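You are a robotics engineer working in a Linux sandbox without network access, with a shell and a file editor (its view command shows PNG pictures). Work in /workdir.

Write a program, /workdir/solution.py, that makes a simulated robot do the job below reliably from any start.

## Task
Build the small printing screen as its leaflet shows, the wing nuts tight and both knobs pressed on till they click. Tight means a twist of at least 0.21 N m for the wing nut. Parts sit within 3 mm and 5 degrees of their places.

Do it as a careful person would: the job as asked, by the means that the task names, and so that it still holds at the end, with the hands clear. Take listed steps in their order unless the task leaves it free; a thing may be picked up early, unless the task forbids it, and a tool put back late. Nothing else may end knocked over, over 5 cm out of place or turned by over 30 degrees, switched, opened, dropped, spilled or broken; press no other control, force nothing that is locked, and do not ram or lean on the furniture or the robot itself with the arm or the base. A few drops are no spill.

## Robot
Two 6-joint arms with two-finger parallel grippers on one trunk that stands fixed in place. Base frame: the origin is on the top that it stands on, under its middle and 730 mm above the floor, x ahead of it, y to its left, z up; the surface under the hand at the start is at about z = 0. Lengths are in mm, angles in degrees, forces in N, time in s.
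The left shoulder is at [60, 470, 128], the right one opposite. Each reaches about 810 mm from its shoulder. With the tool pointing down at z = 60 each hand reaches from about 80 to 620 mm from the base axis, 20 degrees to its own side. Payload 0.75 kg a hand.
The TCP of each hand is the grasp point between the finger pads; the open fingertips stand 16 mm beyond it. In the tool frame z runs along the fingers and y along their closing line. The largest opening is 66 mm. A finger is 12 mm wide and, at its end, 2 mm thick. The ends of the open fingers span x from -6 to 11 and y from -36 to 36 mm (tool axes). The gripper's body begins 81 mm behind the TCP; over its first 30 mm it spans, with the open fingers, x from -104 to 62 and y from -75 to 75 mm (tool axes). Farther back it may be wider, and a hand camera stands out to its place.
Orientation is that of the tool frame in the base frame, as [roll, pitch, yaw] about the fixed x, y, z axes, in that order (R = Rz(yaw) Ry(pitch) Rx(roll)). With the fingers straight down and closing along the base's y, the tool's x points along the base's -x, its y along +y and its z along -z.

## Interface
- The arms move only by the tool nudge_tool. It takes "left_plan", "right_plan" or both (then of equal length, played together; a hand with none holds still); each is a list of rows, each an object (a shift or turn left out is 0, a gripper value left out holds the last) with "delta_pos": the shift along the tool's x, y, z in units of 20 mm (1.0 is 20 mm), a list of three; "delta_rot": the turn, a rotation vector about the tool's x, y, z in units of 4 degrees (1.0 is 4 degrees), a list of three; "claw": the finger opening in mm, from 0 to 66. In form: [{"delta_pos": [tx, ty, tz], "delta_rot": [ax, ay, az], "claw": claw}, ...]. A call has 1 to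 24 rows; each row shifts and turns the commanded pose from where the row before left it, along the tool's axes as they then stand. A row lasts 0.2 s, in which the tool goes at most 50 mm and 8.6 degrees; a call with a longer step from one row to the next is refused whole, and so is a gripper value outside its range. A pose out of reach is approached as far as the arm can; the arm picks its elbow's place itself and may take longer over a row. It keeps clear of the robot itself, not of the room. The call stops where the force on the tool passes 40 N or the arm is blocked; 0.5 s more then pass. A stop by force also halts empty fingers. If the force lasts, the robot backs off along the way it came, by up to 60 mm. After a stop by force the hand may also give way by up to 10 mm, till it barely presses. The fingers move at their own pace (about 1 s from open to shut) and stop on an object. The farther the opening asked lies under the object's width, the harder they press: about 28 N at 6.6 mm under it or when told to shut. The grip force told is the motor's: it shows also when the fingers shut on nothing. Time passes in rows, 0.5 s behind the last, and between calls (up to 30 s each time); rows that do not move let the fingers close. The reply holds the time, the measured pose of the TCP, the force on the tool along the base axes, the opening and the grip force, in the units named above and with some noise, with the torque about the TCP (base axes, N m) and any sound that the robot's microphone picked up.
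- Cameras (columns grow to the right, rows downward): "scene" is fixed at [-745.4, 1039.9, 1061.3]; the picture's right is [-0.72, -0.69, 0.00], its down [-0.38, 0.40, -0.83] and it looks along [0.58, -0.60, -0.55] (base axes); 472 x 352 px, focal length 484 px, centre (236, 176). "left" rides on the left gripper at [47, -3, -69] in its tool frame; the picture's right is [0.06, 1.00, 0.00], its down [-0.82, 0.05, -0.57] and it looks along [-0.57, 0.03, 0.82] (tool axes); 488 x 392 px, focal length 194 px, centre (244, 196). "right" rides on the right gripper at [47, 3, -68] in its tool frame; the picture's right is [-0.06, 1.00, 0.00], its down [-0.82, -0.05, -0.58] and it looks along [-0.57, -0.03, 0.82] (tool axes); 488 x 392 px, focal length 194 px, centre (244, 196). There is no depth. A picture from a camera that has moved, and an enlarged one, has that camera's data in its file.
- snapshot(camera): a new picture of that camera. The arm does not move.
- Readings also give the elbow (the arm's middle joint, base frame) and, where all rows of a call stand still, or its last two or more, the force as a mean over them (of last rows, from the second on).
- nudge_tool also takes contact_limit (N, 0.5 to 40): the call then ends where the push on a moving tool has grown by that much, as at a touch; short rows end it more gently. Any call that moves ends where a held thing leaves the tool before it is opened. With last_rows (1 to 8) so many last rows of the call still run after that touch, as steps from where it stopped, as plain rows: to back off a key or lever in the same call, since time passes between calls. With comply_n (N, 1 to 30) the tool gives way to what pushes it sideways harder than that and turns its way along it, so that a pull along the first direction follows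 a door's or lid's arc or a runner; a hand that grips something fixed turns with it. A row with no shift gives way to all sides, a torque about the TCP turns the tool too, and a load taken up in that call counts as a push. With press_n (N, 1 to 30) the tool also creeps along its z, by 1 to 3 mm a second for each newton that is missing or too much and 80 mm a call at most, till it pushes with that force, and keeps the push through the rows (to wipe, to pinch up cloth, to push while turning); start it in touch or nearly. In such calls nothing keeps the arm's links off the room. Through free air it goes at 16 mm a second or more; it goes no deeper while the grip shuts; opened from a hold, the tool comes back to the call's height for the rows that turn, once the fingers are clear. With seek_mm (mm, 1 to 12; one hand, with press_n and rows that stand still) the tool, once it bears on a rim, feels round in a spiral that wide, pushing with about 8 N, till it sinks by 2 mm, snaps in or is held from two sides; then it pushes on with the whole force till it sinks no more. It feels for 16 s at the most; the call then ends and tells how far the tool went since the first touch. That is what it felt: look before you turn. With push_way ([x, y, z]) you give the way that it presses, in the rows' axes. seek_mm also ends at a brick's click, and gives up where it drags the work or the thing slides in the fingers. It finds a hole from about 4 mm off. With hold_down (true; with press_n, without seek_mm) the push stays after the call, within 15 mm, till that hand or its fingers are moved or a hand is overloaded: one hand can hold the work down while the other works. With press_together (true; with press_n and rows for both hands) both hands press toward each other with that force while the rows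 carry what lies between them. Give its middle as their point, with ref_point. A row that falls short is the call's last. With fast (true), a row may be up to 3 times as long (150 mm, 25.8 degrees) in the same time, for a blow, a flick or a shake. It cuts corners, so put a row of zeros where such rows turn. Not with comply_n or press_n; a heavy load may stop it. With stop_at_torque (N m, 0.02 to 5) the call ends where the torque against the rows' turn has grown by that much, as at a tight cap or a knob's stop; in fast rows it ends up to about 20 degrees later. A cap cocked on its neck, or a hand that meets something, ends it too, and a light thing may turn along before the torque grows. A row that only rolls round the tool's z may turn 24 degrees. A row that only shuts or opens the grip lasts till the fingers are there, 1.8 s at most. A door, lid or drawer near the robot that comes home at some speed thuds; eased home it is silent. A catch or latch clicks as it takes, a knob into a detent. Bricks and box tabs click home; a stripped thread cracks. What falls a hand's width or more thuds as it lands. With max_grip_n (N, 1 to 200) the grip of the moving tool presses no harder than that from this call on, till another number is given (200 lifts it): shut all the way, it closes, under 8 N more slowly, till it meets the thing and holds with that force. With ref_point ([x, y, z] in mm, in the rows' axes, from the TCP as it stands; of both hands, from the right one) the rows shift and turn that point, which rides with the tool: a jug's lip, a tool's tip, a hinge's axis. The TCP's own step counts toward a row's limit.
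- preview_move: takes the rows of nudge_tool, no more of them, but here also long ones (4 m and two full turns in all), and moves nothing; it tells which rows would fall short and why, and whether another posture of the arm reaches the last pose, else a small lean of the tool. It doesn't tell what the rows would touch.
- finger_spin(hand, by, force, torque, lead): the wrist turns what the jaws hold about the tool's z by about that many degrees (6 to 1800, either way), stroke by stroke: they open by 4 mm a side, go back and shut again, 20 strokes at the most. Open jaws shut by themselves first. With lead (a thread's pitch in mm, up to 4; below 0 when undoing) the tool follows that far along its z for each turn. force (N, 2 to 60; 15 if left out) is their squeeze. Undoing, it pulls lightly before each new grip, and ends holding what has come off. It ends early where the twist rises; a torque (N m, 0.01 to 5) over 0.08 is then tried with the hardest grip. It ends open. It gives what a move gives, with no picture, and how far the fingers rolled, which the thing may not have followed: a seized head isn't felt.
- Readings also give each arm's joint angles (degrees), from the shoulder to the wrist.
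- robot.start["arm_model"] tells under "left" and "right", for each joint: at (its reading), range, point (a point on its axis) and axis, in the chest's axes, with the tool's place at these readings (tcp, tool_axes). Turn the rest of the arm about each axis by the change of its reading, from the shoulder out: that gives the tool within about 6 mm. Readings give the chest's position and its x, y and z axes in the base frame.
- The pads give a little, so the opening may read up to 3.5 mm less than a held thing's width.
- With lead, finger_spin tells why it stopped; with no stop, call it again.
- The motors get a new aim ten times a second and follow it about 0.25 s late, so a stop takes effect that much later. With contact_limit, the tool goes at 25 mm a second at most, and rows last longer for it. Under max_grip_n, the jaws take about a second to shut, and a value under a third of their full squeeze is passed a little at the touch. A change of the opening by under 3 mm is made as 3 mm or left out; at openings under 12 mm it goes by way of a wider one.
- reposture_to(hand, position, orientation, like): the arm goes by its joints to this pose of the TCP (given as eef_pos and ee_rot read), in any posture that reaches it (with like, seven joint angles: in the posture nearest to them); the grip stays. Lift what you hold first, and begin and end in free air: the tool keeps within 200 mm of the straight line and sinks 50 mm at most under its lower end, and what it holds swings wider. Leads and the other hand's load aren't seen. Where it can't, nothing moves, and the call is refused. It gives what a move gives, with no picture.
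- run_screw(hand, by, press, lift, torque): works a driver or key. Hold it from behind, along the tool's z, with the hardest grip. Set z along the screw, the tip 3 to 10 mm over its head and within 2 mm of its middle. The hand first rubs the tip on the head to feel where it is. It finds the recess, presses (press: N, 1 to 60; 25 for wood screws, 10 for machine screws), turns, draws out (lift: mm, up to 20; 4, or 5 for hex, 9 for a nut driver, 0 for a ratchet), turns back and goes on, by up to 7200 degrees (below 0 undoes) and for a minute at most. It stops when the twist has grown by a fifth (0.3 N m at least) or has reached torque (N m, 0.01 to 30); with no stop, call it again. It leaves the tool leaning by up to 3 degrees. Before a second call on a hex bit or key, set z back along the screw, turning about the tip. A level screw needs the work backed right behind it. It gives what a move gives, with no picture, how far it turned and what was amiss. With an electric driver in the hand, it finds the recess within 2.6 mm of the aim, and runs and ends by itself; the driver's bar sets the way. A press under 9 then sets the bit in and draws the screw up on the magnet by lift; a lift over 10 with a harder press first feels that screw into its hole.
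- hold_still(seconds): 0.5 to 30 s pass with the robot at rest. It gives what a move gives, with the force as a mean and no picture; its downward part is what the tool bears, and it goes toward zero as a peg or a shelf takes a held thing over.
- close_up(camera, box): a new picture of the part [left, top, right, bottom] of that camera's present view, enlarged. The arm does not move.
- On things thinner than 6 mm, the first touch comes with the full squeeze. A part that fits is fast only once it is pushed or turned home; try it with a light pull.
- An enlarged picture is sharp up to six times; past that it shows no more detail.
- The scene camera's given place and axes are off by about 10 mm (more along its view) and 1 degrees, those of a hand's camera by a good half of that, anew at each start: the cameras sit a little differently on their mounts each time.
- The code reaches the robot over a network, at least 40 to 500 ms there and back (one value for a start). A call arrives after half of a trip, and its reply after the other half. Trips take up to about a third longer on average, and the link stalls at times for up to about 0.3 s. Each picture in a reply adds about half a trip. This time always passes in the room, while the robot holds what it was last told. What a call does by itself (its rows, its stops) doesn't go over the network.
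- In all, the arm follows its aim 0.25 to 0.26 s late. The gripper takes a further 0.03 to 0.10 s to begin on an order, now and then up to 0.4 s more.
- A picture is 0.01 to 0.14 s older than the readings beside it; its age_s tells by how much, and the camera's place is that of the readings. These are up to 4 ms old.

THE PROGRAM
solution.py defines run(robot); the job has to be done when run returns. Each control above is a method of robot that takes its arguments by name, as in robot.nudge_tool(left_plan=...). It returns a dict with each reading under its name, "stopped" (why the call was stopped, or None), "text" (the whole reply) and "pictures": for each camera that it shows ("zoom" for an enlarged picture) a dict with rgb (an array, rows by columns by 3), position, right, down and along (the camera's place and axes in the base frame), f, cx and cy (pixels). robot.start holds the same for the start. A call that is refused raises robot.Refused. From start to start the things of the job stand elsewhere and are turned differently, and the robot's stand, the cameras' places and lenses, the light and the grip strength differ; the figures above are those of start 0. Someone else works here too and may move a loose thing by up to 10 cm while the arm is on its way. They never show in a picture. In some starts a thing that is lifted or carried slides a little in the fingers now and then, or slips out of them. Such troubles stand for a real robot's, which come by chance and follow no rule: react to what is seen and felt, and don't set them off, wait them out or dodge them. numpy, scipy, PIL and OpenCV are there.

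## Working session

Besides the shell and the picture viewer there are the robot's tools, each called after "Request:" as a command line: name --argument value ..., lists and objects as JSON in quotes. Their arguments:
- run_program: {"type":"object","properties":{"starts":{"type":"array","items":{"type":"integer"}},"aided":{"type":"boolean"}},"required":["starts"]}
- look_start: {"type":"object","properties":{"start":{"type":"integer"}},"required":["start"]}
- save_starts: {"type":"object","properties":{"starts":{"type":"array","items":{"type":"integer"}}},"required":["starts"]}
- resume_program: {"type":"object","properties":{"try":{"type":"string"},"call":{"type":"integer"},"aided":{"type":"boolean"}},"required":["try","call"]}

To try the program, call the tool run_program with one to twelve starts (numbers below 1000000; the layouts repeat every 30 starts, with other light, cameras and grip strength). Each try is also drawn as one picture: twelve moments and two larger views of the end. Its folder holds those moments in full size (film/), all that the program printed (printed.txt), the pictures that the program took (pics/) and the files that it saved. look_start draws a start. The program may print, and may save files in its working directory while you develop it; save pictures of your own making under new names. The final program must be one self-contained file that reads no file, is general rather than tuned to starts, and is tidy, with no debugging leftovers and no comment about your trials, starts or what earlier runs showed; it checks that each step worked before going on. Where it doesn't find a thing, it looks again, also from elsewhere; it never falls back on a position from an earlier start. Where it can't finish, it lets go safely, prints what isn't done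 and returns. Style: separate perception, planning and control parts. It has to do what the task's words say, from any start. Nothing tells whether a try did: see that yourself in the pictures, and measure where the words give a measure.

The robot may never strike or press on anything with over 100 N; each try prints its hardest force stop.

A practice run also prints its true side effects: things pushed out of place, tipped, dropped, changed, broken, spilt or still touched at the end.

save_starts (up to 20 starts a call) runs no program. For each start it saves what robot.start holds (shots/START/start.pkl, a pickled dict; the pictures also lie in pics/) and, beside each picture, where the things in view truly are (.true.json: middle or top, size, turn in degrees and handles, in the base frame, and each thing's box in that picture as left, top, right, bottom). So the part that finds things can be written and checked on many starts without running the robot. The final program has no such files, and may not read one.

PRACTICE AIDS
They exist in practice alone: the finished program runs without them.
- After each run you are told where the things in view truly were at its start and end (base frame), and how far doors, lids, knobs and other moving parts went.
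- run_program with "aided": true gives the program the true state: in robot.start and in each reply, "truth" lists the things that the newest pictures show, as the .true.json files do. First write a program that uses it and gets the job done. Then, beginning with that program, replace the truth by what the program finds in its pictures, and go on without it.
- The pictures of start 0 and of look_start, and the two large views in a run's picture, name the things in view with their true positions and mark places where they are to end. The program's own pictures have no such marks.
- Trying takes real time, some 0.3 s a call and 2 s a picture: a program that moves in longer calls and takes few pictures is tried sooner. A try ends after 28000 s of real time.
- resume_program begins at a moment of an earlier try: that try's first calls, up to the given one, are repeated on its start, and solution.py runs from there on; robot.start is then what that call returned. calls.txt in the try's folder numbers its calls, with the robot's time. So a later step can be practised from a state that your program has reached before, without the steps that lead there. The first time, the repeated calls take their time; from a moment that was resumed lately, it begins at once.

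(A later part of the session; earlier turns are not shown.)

```bash
cd /workdir && sed -n 331,602p src/i_skills.py
```

```text
            self.arm.dip(4, 3)
            self.look_at_hold()
            note('pressed on', self.heights_over(goal) - kind.drop, self.arm.push)
        return kind.drop - self.heights_over(goal)

    def slide_to(self, T):
        """Moves the held part, or the place where it was held, straight to a pose."""
        self.arm.line(T @ inverse(self.held), 6)
        note('slid', pose_error(self.arm.tool @ self.held, T))

    def hanging_bar(self, goal):
        """The fit of a bar that has been let go on its studs, where the push may have taken the panel along."""
        kind, ends = self.part.kind, pin_places(self.part.kind)
        pushed = (self.arm.tool @ self.held - goal)[:2, 3]
        heights = [(0, 0), (9, 9), (9, 0), (0, 9), (18, 18), (18, 0), (0, 18)]
        starts = [shift(*share * pushed) @ goal @ pose(rot_y(np.degrees(b - a) / (2 * ends[0, 0])), (0, 0, (a + b) / 2))
                  for a, b in heights for share in (0, 0.5, 1)]
        picture = self.arm.look()
        fit = best_fit([picture], kind.model, starts, (1.5, 1.5, 2, 3, 3, 3), (5, 3, 2, 1.2, 0.7, 0.4))
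        keep('ends', picture, (kind.model, fit.pose))
        note('ends', fit.quality, (apply(fit.pose, ends) - apply(goal, ends))[:, 2], pose_error(fit.pose, goal)[:2])
        return fit

    def seat_bar(self, goal):
        """Lets a bar slide down its studs, pushed outward so that the laps' shoulders clear each other.

        Where an end catches, the bar is lifted a little and pushed away from that end as well.
        """
        arm, kind, scene = self.arm, self.part.kind, self.scene
        push = outward = unit((goal - scene.panel)[:3, 3] * (1, 1, 0))
        if kind is LONG_BAR:
            self.slide_to(shift(z=14) @ goal)
        height = self.heights_over(goal).mean()
        lifted = shift(z=4 if kind is LONG_BAR and height < 16.5 else max(height, 11.5)) @ goal
        for attempt in range(4):
            self.slide_to(shift(*4.5 * push) @ lifted)
            arm.set_grip(self.width + 16)
            caught = self.hanging_bar(goal)
            if caught.quality < 0.6:
                raise Missed(f"a {kind.name} can't be made out on its studs")
            dragged = shift(*(caught.pose - goal)[:2, 3])
            scene.move_panel(dragged @ scene.panel)
            goal = dragged @ goal
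            ends = (apply(caught.pose, pin_places(kind)) - apply(goal, pin_places(kind)))[:, 2]
            if ends.max() < 3.5:
                return True
            way = np.sign(ends[1] - ends[0]) if abs(ends[1] - ends[0]) > 4 else (-1) ** attempt
            push, lifted = outward + way * goal[:3, 0], shift(z=3.5) @ caught.pose
            self.slide_to(shift(z=-1) @ caught.pose)
            arm.set_grip(0)
            self.held = squared(kind, inverse(arm.tool) @ caught.pose)
            self.slide_to(lifted)
        return False

    def click_in(self, went_too_far):
        """Pushes harder and harder till a click is heard; tells whether one was."""
        arm = self.arm
        for force in range(4, 33, 4):
            if "snap" in arm.sounds or went_too_far() or arm.push > 32:
                break
            arm.dip(1.5, force)
        note('pushed', force, arm.sounds, arm.reply[self.side + "_contact_force"])
        arm.relax()
        return "snap" in arm.sounds

    def hangs_on_thread(self, goal):
        """Whether the washer has stayed close under the held wing nut as that was lifted."""
        arm = self.arm
        self.check_hold()
        picture = arm.look_closely(around(arm.tool @ self.held, NUT, 12) - 3 * UP)
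        self.measure_hold([picture])
        nut = arm.tool @ self.held
        starts = [levelled(T, z) for T in (goal, nut) for z in (goal[2, 3] - WASHER_HEIGHT, nut[2, 3] - 6)]
        washer = best_fit([picture], WASHER.model, starts, (1, 1, 0.01, 1, 1, 2), (3, 2, 1.2, 0.7, 0.4), [(NUT.model, nut, 0.5)])
        keep('lift', picture, (NUT.model, nut), (WASHER.model, washer.pose))
        note('lifted', pose_error(nut, goal)[:3], 'washer', washer.quality, (nut - washer.pose)[:3, 3], arm.push)
        apart = nut[:3, 3] - washer.pose[:3, 3]
        return apart[2] < 9.5 and norm(apart[:2]) < 3.5 if washer.quality > 0.45 else arm.push < -5.5

    def start_nut(self, goal):
        """Turns the held wing nut on the stud's tip, and tries with a light pull whether it has caught."""
        arm = self.arm
        middle, half = arm.slack(arm.q)
        arm.send([arm.q + middle + (0, half[1] / 2, 0, 0, 0, 0)])
        angle = min(120 - arm.q[5], 240)
        if arm.roll(angle, 15):
            raise Missed("a wing nut did not go on its thread")
        down = arm.tool
        for lift in (7, 10):
            arm.line(shift(z=lift) @ arm.tool)
            if self.hangs_on_thread(goal):
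                arm.line(down)
                return True
        if arm.roll(-angle):
            raise Blocked("the hand can't turn back")
        return False

    def bring_home(self, goal):
        """Takes the held part from its pins' tips as far down as it goes in the grip; tells at which pins it went."""
        part = self.part
        if part.kind is NUT:
            return np.array([self.start_nut(goal)])
        depths = self.depths_on_pins(goal)
        entered = (depths > (2 if part.kind in BARS else 1.5)) & (tilt_of(self.arm.tool @ self.held) < 10)
        if part.kind in BARS:
            return entered & self.seat_bar(goal) if entered.all() else (depths > 2) & (depths > depths.min() + 2.5)
        if entered.all() and part.kind is KNOB:
            self.arm.sounds = ""
            self.slide_to(shift(z=2) @ goal)
            entered = self.heights_over(goal) < KNOB.drop - 4.5
        if entered.all() and part.kind is KNOB:
            part.fast = self.click_in(lambda: self.heights_over(goal)[0] < -4)
        return entered

    def find_pins(self, seat):
        """Dips the held part here and there round its measured pins till it goes on them."""
        arm, kind, search = self.arm, self.part.kind, PinSearch(self.part.kind)
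        lever = np.radians(pin_places(kind)[0, 0]) or 1.0
        for _ in range(MOST_DIPS):
            measured, offset = self.aim(seat), search.best_offset()
            if kind is NUT and (tilt_of(self.held) < 173 or norm(self.held[:2, 3]) > 3.3):
                raise Missed("a wing nut sits askew in the fingers")
            axes = rot_z(yaw_of(measured if kind in BARS else arm.tool))
            goal = shift(*axes[:, :2] @ offset[:2]) @ measured @ pose(rot_z(offset[2] / lever))
            self.set_on_pins(goal)
            landed = pose_error(arm.tool @ self.held, measured)
            landed = np.r_[landed[:3] @ axes[:, :2], landed[5] * lever * (kind in BARS)]
            note('offset', offset, 'landed', landed)
            went_in = self.bring_home(goal)
            if went_in.all():
                return
            search.learn((offset + landed) / 2, went_in)
            arm.line(arm.above(arm.tool, max(kind.drop + 8 - self.heights_over(goal).min(), 0)))
        raise Missed(f"a {kind.name} did not go on")

    def mount(self, index, seat):
        """Puts the held part on the seat with this index; `seat` is its goal in the panel's frame."""
        part = self.part
        self.find_pins(seat)
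        self.arm.relax()
        self.release()
        part.seat = index
        self.rise()
        if not self.sits_right(part):
            part.seat, part.fast, part.seen_closely = None, False, False
            raise Missed(f"a {part.kind.name} does not sit right")
        part.fast |= part.kind in (*BARS, WASHER)

    def sits_right(self, part):
        """Looks whether a part is on its seat; a wing nut may still be high on its thread."""
        kind, scene = part.kind, self.scene
        scene.snap_to_seat(part)
        self.measure_panel([self.arm.look()])
        seen = self.check_pose(part, 0.35) and scene.is_at_seat(part, part.seat)
        note('sits', seen, pose_error(part.pose, scene.seat_pose(kind, part.seat)))
        scene.snap_to_seat(part)
        return seen

    # ---- making fast ----

    def press_on(self, tool):
        """Brings the shut fingertips down on something whose place is tied to the panel."""
        arm, on_panel = self.arm, inverse(self.scene.panel) @ tool
        self.travel(arm.above(tool, 50), 44)
        self.measure_panel([arm.look()])
        tool = self.scene.panel @ on_panel
        arm.set_grip(0)
        arm.come_down(tool, 1.8, 12, 1)
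        note('press on', pose_error(tool, arm.tool))

    def keep_pressing(self):
        if self.arm.push < 0.6 * STEADYING_FORCE:
            self.arm.dip(1, STEADYING_FORCE)
            note('helper', self.arm.push)

    def press_knob(self, knob, tool):
        """Presses a knob home from above."""
        self.arm.sounds = ""
        self.press_on(tool)
        clicked = self.click_in(lambda: self.arm.tool[2, 3] < tool[2, 3] - 6)
        self.rise(90)
        self.arm.set_grip(44)
        knob.fast = True
        if not (self.sits_right(knob) or clicked):
            knob.seat, knob.fast = None, False
            raise Missed("a knob did not click home")

    def over_nut(self, nut, across, height, wrist):
        """The upright tool over a nut, turned by `across` to its wings, with the wrist as near this angle as may be."""
        tools = [tool_pose(nut.pose[:3, 3] + (0, 0, height), yaw_of(nut.pose) + across + flip) for flip in (0, 180)]
        return min(tools, key=lambda tool: abs(solve_joints(self.side, tool)[5] - wrist))

    def find_nut(self, nut, tool):
        """Turns the open hand to a pose's heading and measures the nut from there; the panel creeps along with it."""
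        arm = self.arm
        turn = solve_joints(self.side, tool)[5] - solve_joints(self.side, arm.tool)[5]
        if abs(turn) > 3 and arm.roll(turn):
            raise Blocked("the hand can't turn back")
        before = nut.pose
        if not self.check_pose(nut, 0.45):
            raise Missed("a wing nut is not on its stud")
        found = levelled(nut.pose)
        self.scene.move_panel(shift(*(found - before)[:2, 3]) @ self.scene.panel)
        nut.pose = found

    def close_in(self, tool, across):
        """Brings the open fingers round a nut, unless they are there already."""
        arm = self.arm
        miss = pose_error(tool, arm.tool)
        if abs(miss[5]) > 4 and arm.roll(-miss[5]):
            raise Blocked("the hand can't turn to a wing nut")
        if norm(miss[:2]) > across or abs(miss[2]) > 1.5 or norm(miss[3:5]) > 2:
            arm.come_down(tool, 0.7 * across, min(-miss[2], 22))

    def turn_with(self, nut, action):
        """Does something with the fingers shut on a nut, and keeps track of how far that has turned."""
        arm = self.arm
        arm.set_grip(0)
        before = arm.q[5]
        result = action()
        angle = arm.q[5] - before
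        nut.pose = shift(z=-angle / 360) @ nut.pose @ pose(rot_z(-angle))
        note('turned', angle, arm.gap, arm.torque, arm.reply[self.side + "_contact_force"])
        if arm.in_step:
            arm.relax()
        arm.set_grip(44)
        if not arm.in_step:
            arm.sync()
        return result

    def spin_nut(self, nut):
        """Half a turn by the wings' tips; tells whether the nut met resistance."""
        arm = self.arm
        self.find_nut(nut, self.over_nut(nut, 90, NUT_GRIP_HEIGHT, -65))
        tool = self.over_nut(nut, 90, NUT_GRIP_HEIGHT, arm.q[5])
        self.close_in(tool, 1.4)
        note('spin', pose_error(tool, arm.tool), 'height', nut.pose[2, 3] - self.scene.seat_pose(NUT, nut.seat)[2, 3])
        return bool(self.turn_with(nut, lambda: arm.roll(min(180, 155 - arm.q[5]), 10, stop_at_torque=0.12)))

    def twist_nut(self, nut):
        """Up to a sixth of a turn by the boss, till the twist is well over the least; returns the twist read."""
        arm = self.arm
        self.find_nut(nut, self.over_nut(nut, -15, NUT_GRIP_HEIGHT, -40))
        tool = self.over_nut(nut, -15, NUT_GRIP_HEIGHT, arm.q[5]) @ shift(x=-3.2)
        self.close_in(tool, 1.0)

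        def twist_harder():
            unloaded, turned_by, twists = arm.torque, 0, [0.0]
            while turned_by < 66 and min(twists[-2:]) < TWIST_WANTED and twists[-1] < TWIST_WANTED + 0.08:
                step = 6 if twists[-1] < 0.2 else 3 if twists[-1] < TWIST_WANTED else 1
                turned_by += step
                if arm.roll(step):
                    break
                twists.append(arm.torque)
            note('twist', arm.gap, unloaded, twists)
            return max(twists)
        return self.turn_with(nut, twist_harder)

    def screw_down(self, nut, steady_frame):
        """Runs a started nut down and tightens it; `steady_frame` is called before each turn."""
        resisting = False
        for _ in range(26):
            steady_frame()
            if not resisting:
                resisting = self.spin_nut(nut)
                continue
            twist_read = self.twist_nut(nut)
            if twist_read >= TWIST_WANTED:
                nut.fast = True
                return
            resisting = twist_read > 0.16
        raise Missed("a wing nut does not get tight")
```

```bash
cd /workdir && for r in runs/069*; do grep -h "^# twist" $r/replies.txt | sed 's/np.float64//g' | cut -c1-170 | tail -2; done; grep -l -i "crack" runs/06[5-9]*/replies.txt; grep -h -o -i "heard[^']*" runs/069*/replies.txt | sed 's/[0-9.]\+//g' | sort | uniq -c | sort -rn | head; python3 -c "import pyflakes" 2>&1; which flake8 pylint ruff
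```

```text
# twist 12.6 0.01 [0.0, 0.01, 0.18, 0.23, 0.22, 0.3, 0.31, 0.37, 0.36, 0.44, 0.44]
# twist 12.6 -0.02 [0.0, 0.0, 0.21, 0.2, 0.26, 0.27, 0.32, 0.31, 0.34, 0.36, 0.39, 0.42]
# twist 12.6 0.0 [0.0, 0.05, 0.24, 0.24, 0.29, 0.32, 0.36, 0.33, 0.38, 0.32, 0.39, 0.4]
# twist 12.6 0.0 [0.0, 0.09, 0.2, 0.19, 0.24, 0.26, 0.33, 0.25, 0.31, 0.37, 0.35, 0.34, 0.42, 0.43]
# twist 12.7 0.02 [0.0, 0.04, 0.2, 0.21, 0.25, 0.23, 0.25, 0.27, 0.31, 0.3, 0.4, 0.38]
# twist 12.7 -0.01 [0.0, 0.02, 0.18, 0.21, 0.26, 0.26, 0.3, 0.3, 0.3, 0.31, 0.35, 0.34, 0.4, 0.4]
# twist 12.7 0.0 [0.0, 0.04, 0.24, 0.3, 0.26, 0.29, 0.31, 0.3, 0.3, 0.31, 0.39, 0.4]
# twist 12.7 -0.04 [0.0, 0.05, 0.17, 0.23, 0.27, 0.3, 0.24, 0.25, 0.27, 0.31, 0.39, 0.4]
# twist 12.9 -0.05 [0.0, 0.04, 0.19, 0.22, 0.19, 0.19, 0.21, 0.16, 0.23, 0.23, 0.27, 0.26, 0.27, 0.29, 0.31, 0.28, 0.37]
# twist 13.3 0.0 [0.0, 0.05, 0.17, 0.27, 0.32, 0.51]
# twist 12.8 -0.01 [0.0, 0.01, 0.15, 0.19, 0.28, 0.26, 0.25, 0.26, 0.34, 0.34, 0.35, 0.4, 0.4]
# twist 12.6 -0.02 [0.0, -0.03, 0.18, 0.2, 0.24, 0.25, 0.27, 0.3, 0.31, 0.23, 0.39, 0.35, 0.42, 0.39]
# twist 12.5 0.02 [0.0, 0.06, 0.23, 0.23, 0.27, 0.23, 0.27, 0.33, 0.28, 0.34, 0.35, 0.38, 0.41]
# twist 12.8 -0.03 [0.0, 0.01, 0.17, 0.21, 0.19, 0.22, 0.28, 0.27, 0.3, 0.37, 0.37, 0.37, 0.4, 0.47]
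# twist 12.5 -0.03 [0.0, 0.08, 0.24, 0.27, 0.34, 0.35, 0.38, 0.31, 0.4, 0.42]
# twist 12.8 -0.03 [0.0, 0.04, 0.13, 0.21, 0.21, 0.21, 0.22, 0.26, 0.29, 0.31, 0.36, 0.35, 0.32, 0.43, 0.46]
     16 heard: snap
Traceback (most recent call last):
  File "<string>", line 1, in <module>
    import pyflakes
ModuleNotFoundError: No module named 'pyflakes'which: no flake8 in (/usr/local/sbin:/usr/local/bin:/usr/sbin:/usr/bin:/sbin:/bin)
which: no pylint in (/usr/local/sbin:/usr/local/bin:/usr/sbin:/usr/bin:/sbin:/bin)
which: no ruff in (/usr/local/sbin:/usr/local/bin:/usr/sbin:/usr/bin:/sbin:/bin)
```

Request:
run_program --starts '[41,45,46,48,49,50,51,52]'

```text
start 41: the program ran to its end; ended at 2998 s after 1878 calls; force stops 0; side effects: none; picture: runs/070_start41/film.png
truly, at the start (base frame, mm): stencil panel middle [302.0, -3.0, 15.0], turned -85.0 degrees; long frame bar middle [248.0, 191.0, 10.0], turned 177.0 degrees; short frame bar middle [323.0, -177.0, 16.0], turned 1.0 degrees; long frame bar middle [346.0, 264.0, 10.0], turned 9.0 degrees; short frame bar middle [267.0, -270.0, 16.0], turned 156.0 degrees; washer middle [350.0, 420.0, 18.0], turned -79.0 degrees; washer middle [361.0, 361.0, 18.0], turned -79.0 degrees; washer middle [419.0, 433.0, 18.0], turned -79.0 degrees; washer middle [430.0, 374.0, 18.0], turned -79.0 degrees; lifting knob middle [512.0, 57.0, 15.0], turned -71.0 degrees; lifting knob middle [451.0, 43.0, 15.0], turned -150.0 degrees; wing nut middle [529.0, -135.0, 7.0], turned 39.0 degrees; wing nut middle [450.0, -158.0, 7.0], turned 92.0 degrees; wing nut middle [98.0, -258.0, 7.0], turned 2.0 degrees; wing nut middle [612.0, -237.0, 7.0], turned -38.0 degrees; washer rest middle [390.0, 397.0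, 9.0], turned -79.0 degrees
truly, at the end (base frame, mm): stencil panel middle [291.0, -6.0, 15.0], turned -90.0 degrees; long frame bar middle [205.0, -6.0, 12.0], turned 90.0 degrees; short frame bar middle [291.0, -122.0, 18.0], turned 0.0 degrees; long frame bar middle [377.0, -7.0, 12.0], turned -90.0 degrees; short frame bar middle [292.0, 111.0, 18.0], turned 180.0 degrees; washer middle [376.0, -122.0, 23.0], turned -132.0 degrees; washer middle [205.0, -122.0, 23.0], turned -33.0 degrees; lifting knob middle [291.0, -122.0, 37.0], turned -128.0 degrees; lifting knob middle [292.0, 111.0, 37.0], turned -149.0 degrees; wing nut middle [377.0, 110.0, 33.0], turned -129.0 degrees; wing nut middle [377.0, -122.0, 33.0], turned -41.0 degrees; wing nut middle [205.0, 110.0, 33.0], turned 49.0 degrees; wing nut middle [205.0, -122.0, 33.0], turned -14.0 degrees; glue can nozzle middle [450.0, 568.0, 147.0], slid to -0.0 (shut 0.0, open 3.0); washer rest middle [390.0, 397.0, 9.0], turned -79.0 degrees; can middle [450.0, 568.0, 68.0], turned -90.0 degrees
truly, parts that move: glue can nozzle slides from 0 (shut) to 3 (open) mm: -0 at the start, -0 to -0 on the way, -0 at the end
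Trying again: stopped in row 7 (left hand): the held thing left the tool; the commanded pose is now the measured one.
Trying again: a pose is out of reach.
Trying again: stopped in row 8 (right hand): the held thing left the tool; the commanded pose is now the measured one.

start 45: the program ran to its end; ended at 2922 s after 2263 calls; force stops 0; side effects: none; picture: runs/070_start45/film.png
truly, at the start (base frame, mm): stencil panel middle [291.0, 9.0, 15.0], turned 64.0 degrees; long frame bar middle [414.0, 212.0, 10.0], turned 2.0 degrees; short frame bar middle [636.0, -235.0, 16.0], turned 93.0 degrees; long frame bar middle [350.0, 294.0, 10.0], turned -12.0 degrees; short frame bar middle [491.0, -242.0, 16.0], turned -5.0 degrees; washer middle [300.0, 488.0, 18.0], turned -108.0 degrees; washer middle [281.0, 431.0, 18.0], turned -108.0 degrees; washer middle [366.0, 466.0, 18.0], turned -108.0 degrees; washer middle [347.0, 409.0, 18.0], turned -108.0 degrees; lifting knob middle [463.0, -406.0, 15.0], turned 11.0 degrees; lifting knob middle [237.0, -333.0, 15.0], turned -46.0 degrees; wing nut middle [324.0, -187.0, 7.0], turned 12.0 degrees; wing nut middle [399.0, -404.0, 7.0], turned 99.0 degrees; wing nut middle [171.0, -268.0, 7.0], turned 30.0 degrees; screen leaflet middle [668.0, 119.0, 133.0], turned -88.0 degrees; washer rest middle [324.0, 448.0, 9.0], turned -108.0 degrees
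truly, at the end (base frame, mm): stencil panel middle [282.0, 1.0, 15.0], turned 75.0 degrees; long frame bar middle [365.0, -22.0, 12.0], turned -105.0 degrees; short frame bar middle [312.0, 112.0, 18.0], turned 165.0 degrees; long frame bar middle [198.0, 23.0, 12.0], turned -105.0 degrees; short frame bar middle [251.0, -112.0, 18.0], turned -15.0 degrees; washer middle [169.0, -89.0, 23.0], turned -132.0 degrees; washer middle [229.0, 135.0, 23.0], turned 175.0 degrees; washer middle [335.0, -134.0, 23.0], turned -157.0 degrees; lifting knob middle [312.0, 112.0, 37.0], turned 132.0 degrees; lifting knob middle [251.0, -112.0, 37.0], turned -23.0 degrees; wing nut middle [229.0, 135.0, 33.0], turned 61.0 degrees; wing nut middle [169.0, -89.0, 33.0], turned 1.0 degrees; wing nut middle [395.0, 91.0, 33.0], turned -115.0 degrees; wing nut middle [335.0, -134.0, 33.0], turned -26.0 degrees; glue can nozzle middle [450.0, 568.0, 147.0], slid to -0.0 (shut 0.0, open 3.0); washer rest middle [324.0, 448.0, 9.0], turned -108.0 degrees
truly, parts that move: glue can nozzle slides from 0 (shut) to 3 (open) mm: -0 at the start, -0 to -0 on the way, -0 at the end
Trying again: a washer did not go on.
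Trying again: a wing nut does not sit right.

start 46: the program ran to its end; ended at 2101 s after 1669 calls; force stops 0; side effects: none; picture: runs/070_start46/film.png
truly, at the start (base frame, mm): stencil panel middle [271.0, -14.0, 15.0], turned -161.0 degrees; long frame bar middle [416.0, 172.0, 10.0], turned 0.0 degrees; short frame bar middle [405.0, -196.0, 16.0], turned 179.0 degrees; long frame bar middle [320.0, 252.0, 10.0], turned 2.0 degrees; short frame bar middle [152.0, -243.0, 16.0], turned 172.0 degrees; washer middle [343.0, 419.0, 18.0], turned -118.0 degrees; washer middle [314.0, 367.0, 18.0], turned -118.0 degrees; washer middle [404.0, 386.0, 18.0], turned -118.0 degrees; washer middle [376.0, 334.0, 18.0], turned -118.0 degrees; lifting knob middle [440.0, -432.0, 15.0], turned 175.0 degrees; lifting knob middle [437.0, -354.0, 15.0], turned 85.0 degrees; wing nut middle [382.0, -440.0, 7.0], turned 141.0 degrees; wing nut middle [286.0, -332.0, 7.0], turned -111.0 degrees; wing nut middle [383.0, -332.0, 7.0], turned -174.0 degrees; washer rest middle [359.0, 376.0, 9.0], turned -118.0 degrees; screen leaflet middle [674.0, -25.0, 133.0], turned -90.0 degrees
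truly, at the end (base frame, mm): stencil panel middle [287.0, -1.0, 15.0], turned -100.0 degrees; long frame bar middle [202.0, 15.0, 12.0], turned 79.0 degrees; short frame bar middle [308.0, 114.0, 18.0], turned -10.0 degrees; long frame bar middle [371.0, -17.0, 12.0], turned -101.0 degrees; short frame bar middle [265.0, -115.0, 18.0], turned 169.0 degrees; washer middle [350.0, -131.0, 23.0], turned -152.0 degrees; washer middle [392.0, 98.0, 23.0], turned -131.0 degrees; lifting knob middle [265.0, -115.0, 37.0], turned -134.0 degrees; lifting knob middle [308.0, 114.0, 37.0], turned 75.0 degrees; wing nut middle [393.0, 97.0, 33.0], turned 67.0 degrees; wing nut middle [181.0, -99.0, 33.0], turned 11.0 degrees; wing nut middle [350.0, -131.0, 33.0], turned -178.0 degrees; wing nut middle [223.0, 129.0, 33.0], turned 38.0 degrees; glue can nozzle middle [450.0, 518.0, 147.0], slid to -0.0 (shut 0.0, open 3.0); can middle [450.0, 518.0, 68.0], turned -90.0 degrees; washer rest middle [359.0, 376.0, 9.0], turned -118.0 degrees
truly, parts that move: glue can nozzle slides from 0 (shut) to 3 (open) mm: -0 at the start, -0 to -0 on the way, -0 at the end
Trying again: a wing nut is not where it was.

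start 48: the program ran to its end; ended at 3009 s after 2140 calls; force stops 0; side effects: jig can tipped; jig can was pushed out of place; picture: runs/070_start48/film.png
truly, at the start (base frame, mm): stencil panel middle [276.0, -34.0, 15.0], turned -86.0 degrees; long frame bar middle [261.0, 157.0, 10.0], turned 179.0 degrees; short frame bar middle [473.0, -85.0, 16.0], turned 63.0 degrees; long frame bar middle [228.0, 242.0, 10.0], turned -177.0 degrees; short frame bar middle [376.0, -268.0, 16.0], turned -172.0 degrees; washer middle [273.0, 420.0, 18.0], turned -57.0 degrees; washer middle [306.0, 370.0, 18.0], turned -57.0 degrees; washer middle [331.0, 458.0, 18.0], turned -57.0 degrees; washer middle [364.0, 408.0, 18.0], turned -57.0 degrees; lifting knob middle [199.0, -227.0, 15.0], turned -179.0 degrees; lifting knob middle [151.0, -341.0, 15.0], turned 11.0 degrees; wing nut middle [566.0, -230.0, 7.0], turned 132.0 degrees; wing nut middle [323.0, -342.0, 7.0], turned -149.0 degrees; washer rest middle [318.0, 414.0, 9.0], turned -57.0 degrees; screen leaflet middle [665.0, 30.0, 133.0], turned -88.0 degrees; glue can nozzle middle [450.0, 568.0, 147.0], slid to -0.0 (shut 0.0, open 3.0)
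truly, at the end (base frame, mm): stencil panel middle [302.0, -22.0, 15.0], turned -91.0 degrees; long frame bar middle [388.0, -24.0, 12.0], turned 89.0 degrees; short frame bar middle [304.0, 95.0, 18.0], turned -1.0 degrees; long frame bar middle [216.0, -20.0, 12.0], turned 89.0 degrees; short frame bar middle [299.0, -138.0, 18.0], turned 179.0 degrees; washer middle [386.0, -140.0, 23.0], turned -121.0 degrees; washer middle [214.0, -136.0, 23.0], turned -27.0 degrees; washer middle [391.0, 92.0, 23.0], turned -114.0 degrees; lifting knob middle [299.0, -138.0, 37.0], turned -175.0 degrees; lifting knob middle [304.0, 95.0, 37.0], turned -111.0 degrees; wing nut middle [385.0, -140.0, 33.0], turned -49.0 degrees; wing nut middle [214.0, -136.0, 33.0], turned -9.0 degrees; wing nut middle [219.0, 96.0, 33.0], turned 43.0 degrees; wing nut middle [391.0, 92.0, 33.0], turned -103.0 degrees; washer rest middle [318.0, 414.0, 9.0], turned -57.0 degrees; can middle [337.0, 621.0, 26.0], turned 13.0 degrees
truly, parts that move: glue can nozzle slides from 0 (shut) to 3 (open) mm: -0 at the start, -0 to -0 on the way, -0 at the end
Trying again: stopped in row 2 (right hand): the held thing left the tool; the commanded pose is now the measured one.
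Trying again: stopped in row 12 (right hand): the arm was blocked (upper arm on something outside); the commanded pose is now the measured one.
Trying again: stopped in row 6 (right hand): the arm was blocked (upper arm on something outside); the commanded pose is now the measured one.
Trying again: a wing nut sits askew in the fingers.

start 49: the program ran to its end; ended at 3454 s after 2256 calls; force stops 0; side effects: none; picture: runs/070_start49/film.png
truly, at the start (base frame, mm): stencil panel middle [271.0, 13.0, 15.0], turned 4.0 degrees; long frame bar middle [386.0, 179.0, 10.0], turned 10.0 degrees; short frame bar middle [449.0, -139.0, 16.0], turned 0.0 degrees; long frame bar middle [366.0, 282.0, 10.0], turned 9.0 degrees; short frame bar middle [459.0, -221.0, 16.0], turned 11.0 degrees; washer middle [275.0, 456.0, 18.0], turned -94.0 degrees; washer middle [270.0, 396.0, 18.0], turned -94.0 degrees; washer middle [345.0, 450.0, 18.0], turned -94.0 degrees; washer middle [340.0, 391.0, 18.0], turned -94.0 degrees; lifting knob middle [510.0, -54.0, 15.0], turned 27.0 degrees; lifting knob middle [371.0, -356.0, 15.0], turned 5.0 degrees; wing nut middle [430.0, -368.0, 7.0], turned -98.0 degrees; wing nut middle [147.0, -322.0, 7.0], turned -15.0 degrees; wing nut middle [448.0, -69.0, 7.0], turned -172.0 degrees; wing nut middle [172.0, -196.0, 7.0], turned -117.0 degrees; washer rest middle [307.0, 423.0, 9.0], turned -94.0 degrees
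truly, at the end (base frame, mm): stencil panel middle [295.0, 63.0, 15.0], turned -77.0 degrees; long frame bar middle [211.0, 45.0, 12.0], turned 103.0 degrees; short frame bar middle [270.0, 177.0, 18.0], turned -167.0 degrees; long frame bar middle [380.0, 82.0, 12.0], turned -77.0 degrees; short frame bar middle [320.0, -50.0, 18.0], turned 12.0 degrees; washer middle [405.0, -31.0, 23.0], turned -145.0 degrees; washer middle [354.0, 195.0, 23.0], turned -170.0 degrees; lifting knob middle [270.0, 177.0, 37.0], turned 76.0 degrees; lifting knob middle [320.0, -50.0, 37.0], turned 47.0 degrees; wing nut middle [237.0, -68.0, 33.0], turned -3.0 degrees; wing nut middle [354.0, 195.0, 33.0], turned -113.0 degrees; wing nut middle [186.0, 158.0, 33.0], turned 28.0 degrees; wing nut middle [405.0, -31.0, 33.0], turned -29.0 degrees; washer rest middle [307.0, 423.0, 9.0], turned -94.0 degrees; can middle [450.0, 568.0, 68.0], turned -90.0 degrees; calico middle [298.0, 623.0, 1.0], its own corners [[214.0, 711.0, 1.0], [209.0, 544.0, 1.0], [376.0, 537.0, 1.0], [382.0, 704.0, 1.0]], 100% lying open
truly, parts that move: glue can nozzle slides from 0 (shut) to 3 (open) mm: -0 at the start, -0 to -0 on the way, -0 at the end
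Trying again: a wing nut is not where it was.
Trying again: a wing nut does not sit right.

start 50: the program ran to its end; ended at 2373 s after 1487 calls; force stops 0; side effects: none; picture: runs/070_start50/film.png
truly, at the start (base frame, mm): stencil panel middle [322.0, 25.0, 15.0], turned -90.0 degrees; long frame bar middle [316.0, 230.0, 10.0], turned -1.0 degrees; short frame bar middle [312.0, -246.0, 16.0], turned 99.0 degrees; long frame bar middle [388.0, 314.0, 10.0], turned 0.0 degrees; short frame bar middle [485.0, 73.0, 16.0], turned -71.0 degrees; washer middle [339.0, 448.0, 18.0], turned -89.0 degrees; washer middle [341.0, 388.0, 18.0], turned -89.0 degrees; washer middle [409.0, 450.0, 18.0], turned -89.0 degrees; washer middle [411.0, 390.0, 18.0], turned -89.0 degrees; wing nut middle [424.0, -385.0, 7.0], turned 25.0 degrees; wing nut middle [305.0, -406.0, 7.0], turned 75.0 degrees; wing nut middle [378.0, -315.0, 7.0], turned 4.0 degrees; wing nut middle [492.0, -223.0, 7.0], turned 46.0 degrees; washer rest middle [375.0, 419.0, 9.0], turned -89.0 degrees; screen leaflet middle [662.0, 23.0, 133.0], turned -91.0 degrees; glue can nozzle middle [450.0, 568.0, 147.0], slid to -0.0 (shut 0.0, open 3.0)
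truly, at the end (base frame, mm): stencil panel middle [309.0, 22.0, 15.0], turned -95.0 degrees; long frame bar middle [395.0, 14.0, 12.0], turned -95.0 degrees; short frame bar middle [298.0, -94.0, 18.0], turned -5.0 degrees; long frame bar middle [223.0, 29.0, 12.0], turned -95.0 degrees; short frame bar middle [318.0, 138.0, 18.0], turned -5.0 degrees; washer middle [384.0, -101.0, 23.0], turned 58.0 degrees; washer middle [233.0, 144.0, 23.0], turned -154.0 degrees; washer middle [404.0, 130.0, 23.0], turned -92.0 degrees; lifting knob middle [298.0, -94.0, 37.0], turned -26.0 degrees; lifting knob middle [318.0, 138.0, 37.0], turned -51.0 degrees; wing nut middle [404.0, 130.0, 33.0], turned 68.0 degrees; wing nut middle [385.0, -101.0, 33.0], turned -17.0 degrees; wing nut middle [233.0, 145.0, 33.0], turned 44.0 degrees; glue can nozzle middle [450.0, 568.0, 147.0], slid to -0.0 (shut 0.0, open 3.0); washer rest middle [375.0, 419.0, 9.0], turned -89.0 degrees; can middle [450.0, 568.0, 68.0], turned -90.0 degrees
truly, parts that move: glue can nozzle slides from 0 (shut) to 3 (open) mm: -0 at the start, -0 to -0 on the way, -0 at the end

start 51: the program ran to its end; ended at 2111 s after 1691 calls; force stops 0; side effects: none; picture: runs/070_start51/film.png
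truly, at the start (base frame, mm): stencil panel middle [392.0, 23.0, 15.0], turned 153.0 degrees; long frame bar middle [306.0, 497.0, 10.0], turned 178.0 degrees; short frame bar middle [363.0, -167.0, 16.0], turned 0.0 degrees; long frame bar middle [353.0, 236.0, 10.0], turned -10.0 degrees; short frame bar middle [526.0, -446.0, 16.0], turned -86.0 degrees; washer middle [346.0, 422.0, 18.0], turned -84.0 degrees; washer middle [352.0, 362.0, 18.0], turned -84.0 degrees; washer middle [416.0, 429.0, 18.0], turned -84.0 degrees; washer middle [421.0, 369.0, 18.0], turned -84.0 degrees; lifting knob middle [286.0, -346.0, 15.0], turned 127.0 degrees; lifting knob middle [217.0, -413.0, 15.0], turned 132.0 degrees; wing nut middle [177.0, -17.0, 7.0], turned 5.0 degrees; wing nut middle [337.0, -223.0, 7.0], turned 127.0 degrees; wing nut middle [253.0, -219.0, 7.0], turned 116.0 degrees; wing nut middle [521.0, -294.0, 7.0], turned 143.0 degrees; washer rest middle [384.0, 396.0, 9.0], turned -84.0 degrees
truly, at the end (base frame, mm): stencil panel middle [364.0, 27.0, 15.0], turned 95.0 degrees; long frame bar middle [279.0, 19.0, 12.0], turned 95.0 degrees; short frame bar middle [375.0, -88.0, 18.0], turned 5.0 degrees; long frame bar middle [450.0, 35.0, 12.0], turned -85.0 degrees; short frame bar middle [353.0, 143.0, 18.0], turned -175.0 degrees; washer middle [267.0, 134.0, 23.0], turned -140.0 degrees; washer middle [460.0, -81.0, 23.0], turned -166.0 degrees; lifting knob middle [375.0, -88.0, 37.0], turned 167.0 degrees; lifting knob middle [353.0, 143.0, 37.0], turned 82.0 degrees; wing nut middle [268.0, 134.0, 33.0], turned 49.0 degrees; wing nut middle [289.0, -97.0, 33.0], turned -9.0 degrees; wing nut middle [460.0, -81.0, 33.0], turned -36.0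 degrees; glue can nozzle middle [450.0, 568.0, 147.0], slid to -0.0 (shut 0.0, open 3.0); washer rest middle [384.0, 396.0, 9.0], turned -84.0 degrees; can middle [450.0, 568.0, 68.0], turned -90.0 degrees; calico middle [298.0, 623.0, 1.0], its own corners [[215.0, 711.0, 1.0], [210.0, 544.0, 1.0], [376.0, 537.0, 1.0], [382.0, 704.0, 1.0]], 100% lying open
truly, parts that move: glue can nozzle slides from 0 (shut) to 3 (open) mm: -0 at the start, -0 to -0 on the way, -0 at the end
Trying again: a wing nut sits askew in the fingers.

start 52: the program ran to its end; ended at 2744 s after 1899 calls; force stops 0; side effects: none; picture: runs/070_start52/film.png
truly, at the start (base frame, mm): stencil panel middle [359.0, 50.0, 15.0], turned -178.0 degrees; long frame bar middle [317.0, 235.0, 10.0], turned 4.0 degrees; short frame bar middle [412.0, -227.0, 16.0], turned -144.0 degrees; long frame bar middle [348.0, 314.0, 10.0], turned 175.0 degrees; short frame bar middle [189.0, -218.0, 16.0], turned -120.0 degrees; washer middle [438.0, 452.0, 18.0], turned -94.0 degrees; washer middle [433.0, 392.0, 18.0], turned -94.0 degrees; washer middle [507.0, 447.0, 18.0], turned -94.0 degrees; washer middle [503.0, 387.0, 18.0], turned -94.0 degrees; lifting knob middle [516.0, -404.0, 15.0], turned 154.0 degrees; lifting knob middle [344.0, -402.0, 15.0], turned -137.0 degrees; wing nut middle [419.0, -111.0, 7.0], turned -174.0 degrees; wing nut middle [445.0, -333.0, 7.0], turned 55.0 degrees; wing nut middle [296.0, -109.0, 7.0], turned -27.0 degrees; screen leaflet middle [681.0, -86.0, 133.0], turned -90.0 degrees; washer rest middle [470.0, 419.0, 9.0], turned -94.0 degrees
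truly, at the end (base frame, mm): stencil panel middle [334.0, 47.0, 15.0], turned 175.0 degrees; long frame bar middle [342.0, 132.0, 12.0], turned -5.0 degrees; short frame bar middle [450.0, 36.0, 18.0], turned 85.0 degrees; long frame bar middle [327.0, -40.0, 12.0], turned -5.0 degrees; short frame bar middle [219.0, 56.0, 18.0], turned -95.0 degrees; washer middle [443.0, -49.0, 23.0], turned 138.0 degrees; washer middle [457.0, 123.0, 23.0], turned -135.0 degrees; washer middle [225.0, 142.0, 23.0], turned -162.0 degrees; lifting knob middle [219.0, 56.0, 37.0], turned -126.0 degrees; lifting knob middle [450.0, 36.0, 37.0], turned -41.0 degrees; wing nut middle [457.0, 123.0, 33.0], turned 74.0 degrees; wing nut middle [211.0, -29.0, 33.0], turned -29.0 degrees; wing nut middle [226.0, 142.0, 33.0], turned 48.0 degrees; wing nut middle [443.0, -49.0, 33.0], turned 165.0 degrees; glue can nozzle middle [450.0, 568.0, 147.0], slid to -0.0 (shut 0.0, open 3.0); washer rest middle [470.0, 419.0, 9.0], turned -94.0 degrees
truly, parts that move: glue can nozzle slides from 0 (shut) to 3 (open) mm: -0 at the start, -0 to -0 on the way, -0 at the end
Trying again: stopped in row 9 (left hand): the held thing left the tool; the commanded pose is now the measured one.
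Trying again: a long bar has been moved.
Trying again: the hand rests on something.
Trying again: stopped in row 6 (right hand): the held thing left the tool; the commanded pose is now the measured one.
```

View /workdir/runs/070_start48/film.png

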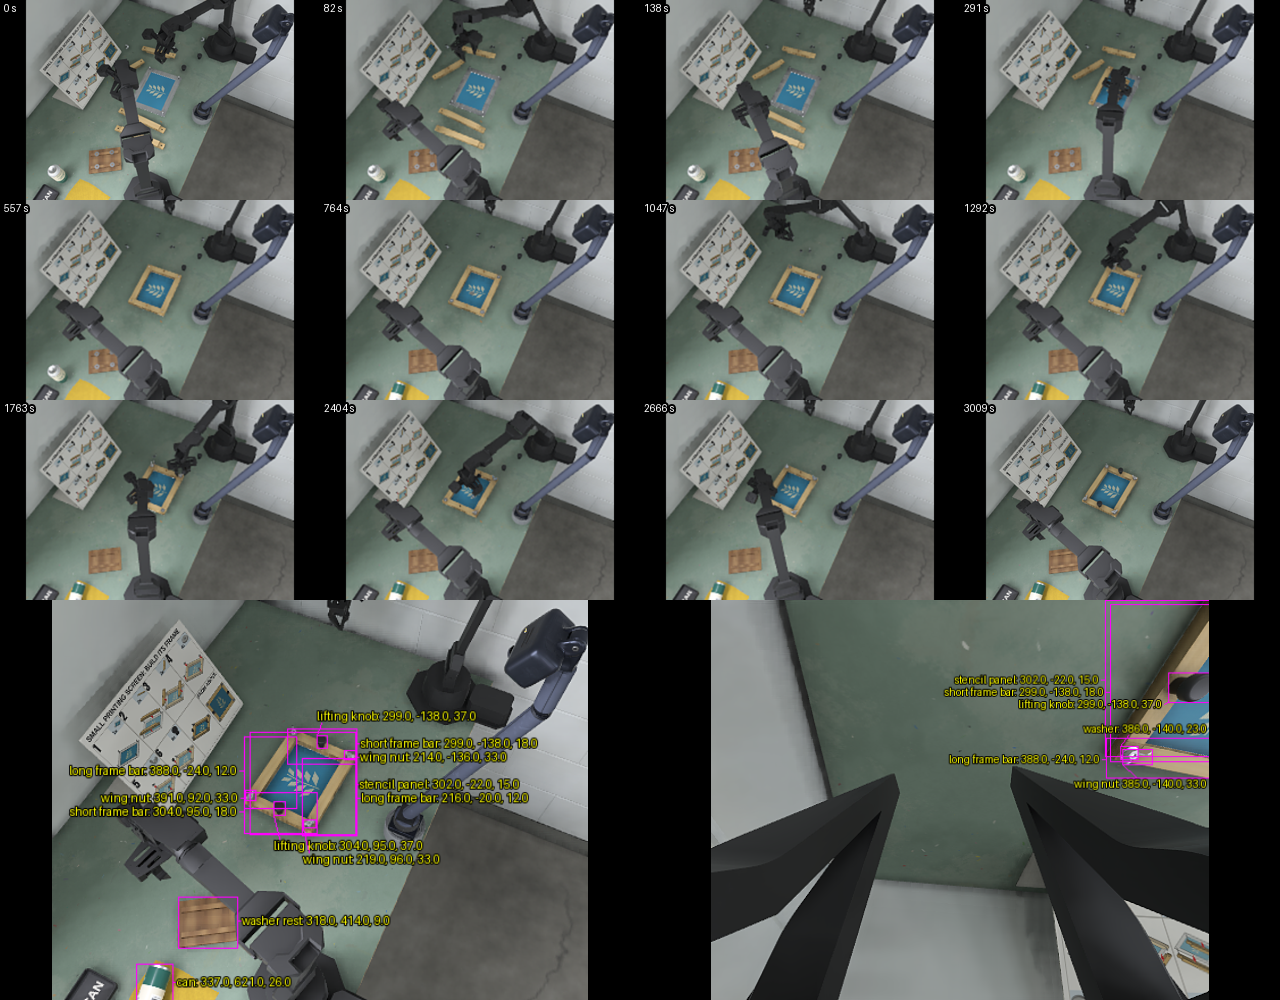

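```bash
cd /workdir; dev/o.sh 070_start48; dev/n.sh 070_start48 0 9999 200 | grep -E "survey|SETBACK|blocked"; grep -n -i "heard\|blocked" runs/070_start48/replies.txt | cut -c1-330 | head -20
```

```text
; 150 l long.; 186 l long; 218 r long.....; 330 r short.; 375 r short.; 439 l washer.; 479 l washer.; 515 l washer.; 545 l washer; 579 r washer..; 644 r wing; 670 r wing; 696 r wing; 722 r wing; 749 r wing; 775 r wing; 802 r wing; 828 r wing; 854 !! stopped in row 2 (right hand): the held thing left th; 936 r wing......; 1207 r wing; 1233 r wing.; 1389 shift; 1408 r wing; 1439 l wing.; 1601 !! stopped in row 12 (right hand): the arm was blocked ; 1605 !! stopped in row 6 (right hand): the arm was blocked (; 1686 r wing; 1717 l wing..; 1776 !! a wing nut sits askew in the fingers; 1880 l wing..; 2061 r knob.; 2096 r knob.
145 survey [277.8 -32.2] -85.7 wall -578.0 long bar[262 158 10] long bar[228 243 8] short bar[475 -81 17] short bar[381 -266 16] knob[152 -344 15] washer[306 374 18] knob[202 -226 15] washer[366 414 1
854 SETBACK stopped in row 2 (right hand): the held thing left the tool; the commanded pose is now the measured one
932 survey [279.5 -34.9] -85.71 wall -580.0 knob[152 -348 15] knob[202 -230 15] wing nut[391 -232 10] wing nut[436 -286 10] wing nut[376 -287 10]
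1601 SETBACK stopped in row 12 (right hand): the arm was blocked (upper arm on something outside); the commanded pose is now the measured one
1605 SETBACK stopped in row 6 (right hand): the arm was blocked (upper arm on something outside); the commanded pose is now the measured one
1682 survey [299.6 -17.1] -89.88 wall -580.0 knob[156 -341 14] knob[202 -226 14] wing nut[368 -186 9]
1776 SETBACK a wing nut sits askew in the fingers
1867 survey [303.3 -19.6] -90.88 wall -578.0 knob[156 -341 14] knob[202 -226 14] wing nut[274 8 11]
1650:1601 nudge r t=2271.7 n=14  p=[142.7, -334.6, 90.9] F=[-2.5, -1.8, -1.8] M=[0.0, 0.05, -0.01] gap=66.0 0.0 ['the right upper arm leant on something, up to 24 N', 'stops so far: 1', 'stopped in row 12 (right hand): the arm was blocked (upper arm on something outside); the commanded pose is now the measured one']
1651:# SETBACK stopped in row 12 (right hand): the arm was blocked (upper arm on something outside); the commanded pose is now the measured one 
1654:1605 nudge r t=2275.9 n=7  p=[139.9, -338.3, 122.7] F=[1.4, 0.8, 3.0] M=[-0.07, 0.12, 0.11] gap=66.0 0.0 ['the right upper arm leant on something, up to 53 N', 'hardest press of base, trunk or arm so far: 53 N', 'stops so far: 2', 'stopped in row 6 (right hand): the arm was blocked (upper arm on something outside); the comm
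1655:# SETBACK stopped in row 6 (right hand): the arm was blocked (upper arm on something outside); the commanded pose is now the measured one 
2096:2092 nudge r t=2945.3 n=2  p=[300.9, -138.1, 50.7] F=[-2.4, -2.4, 15.9] M=[0.06, -0.23, -0.02] gap=26.4 28.1 ['heard: snap', 'hardest press of base, trunk or arm so far: 53 N', 'stops so far: 2']
2140:2129 nudge r t=2994.4 n=2  p=[310.9, 85.1, 47.8] F=[-0.6, 1.2, 16.9] M=[-0.1, 0.02, -0.04] gap=26.4 27.6 ['heard: snap', 'hardest press of base, trunk or arm so far: 53 N', 'stops so far: 2']
```

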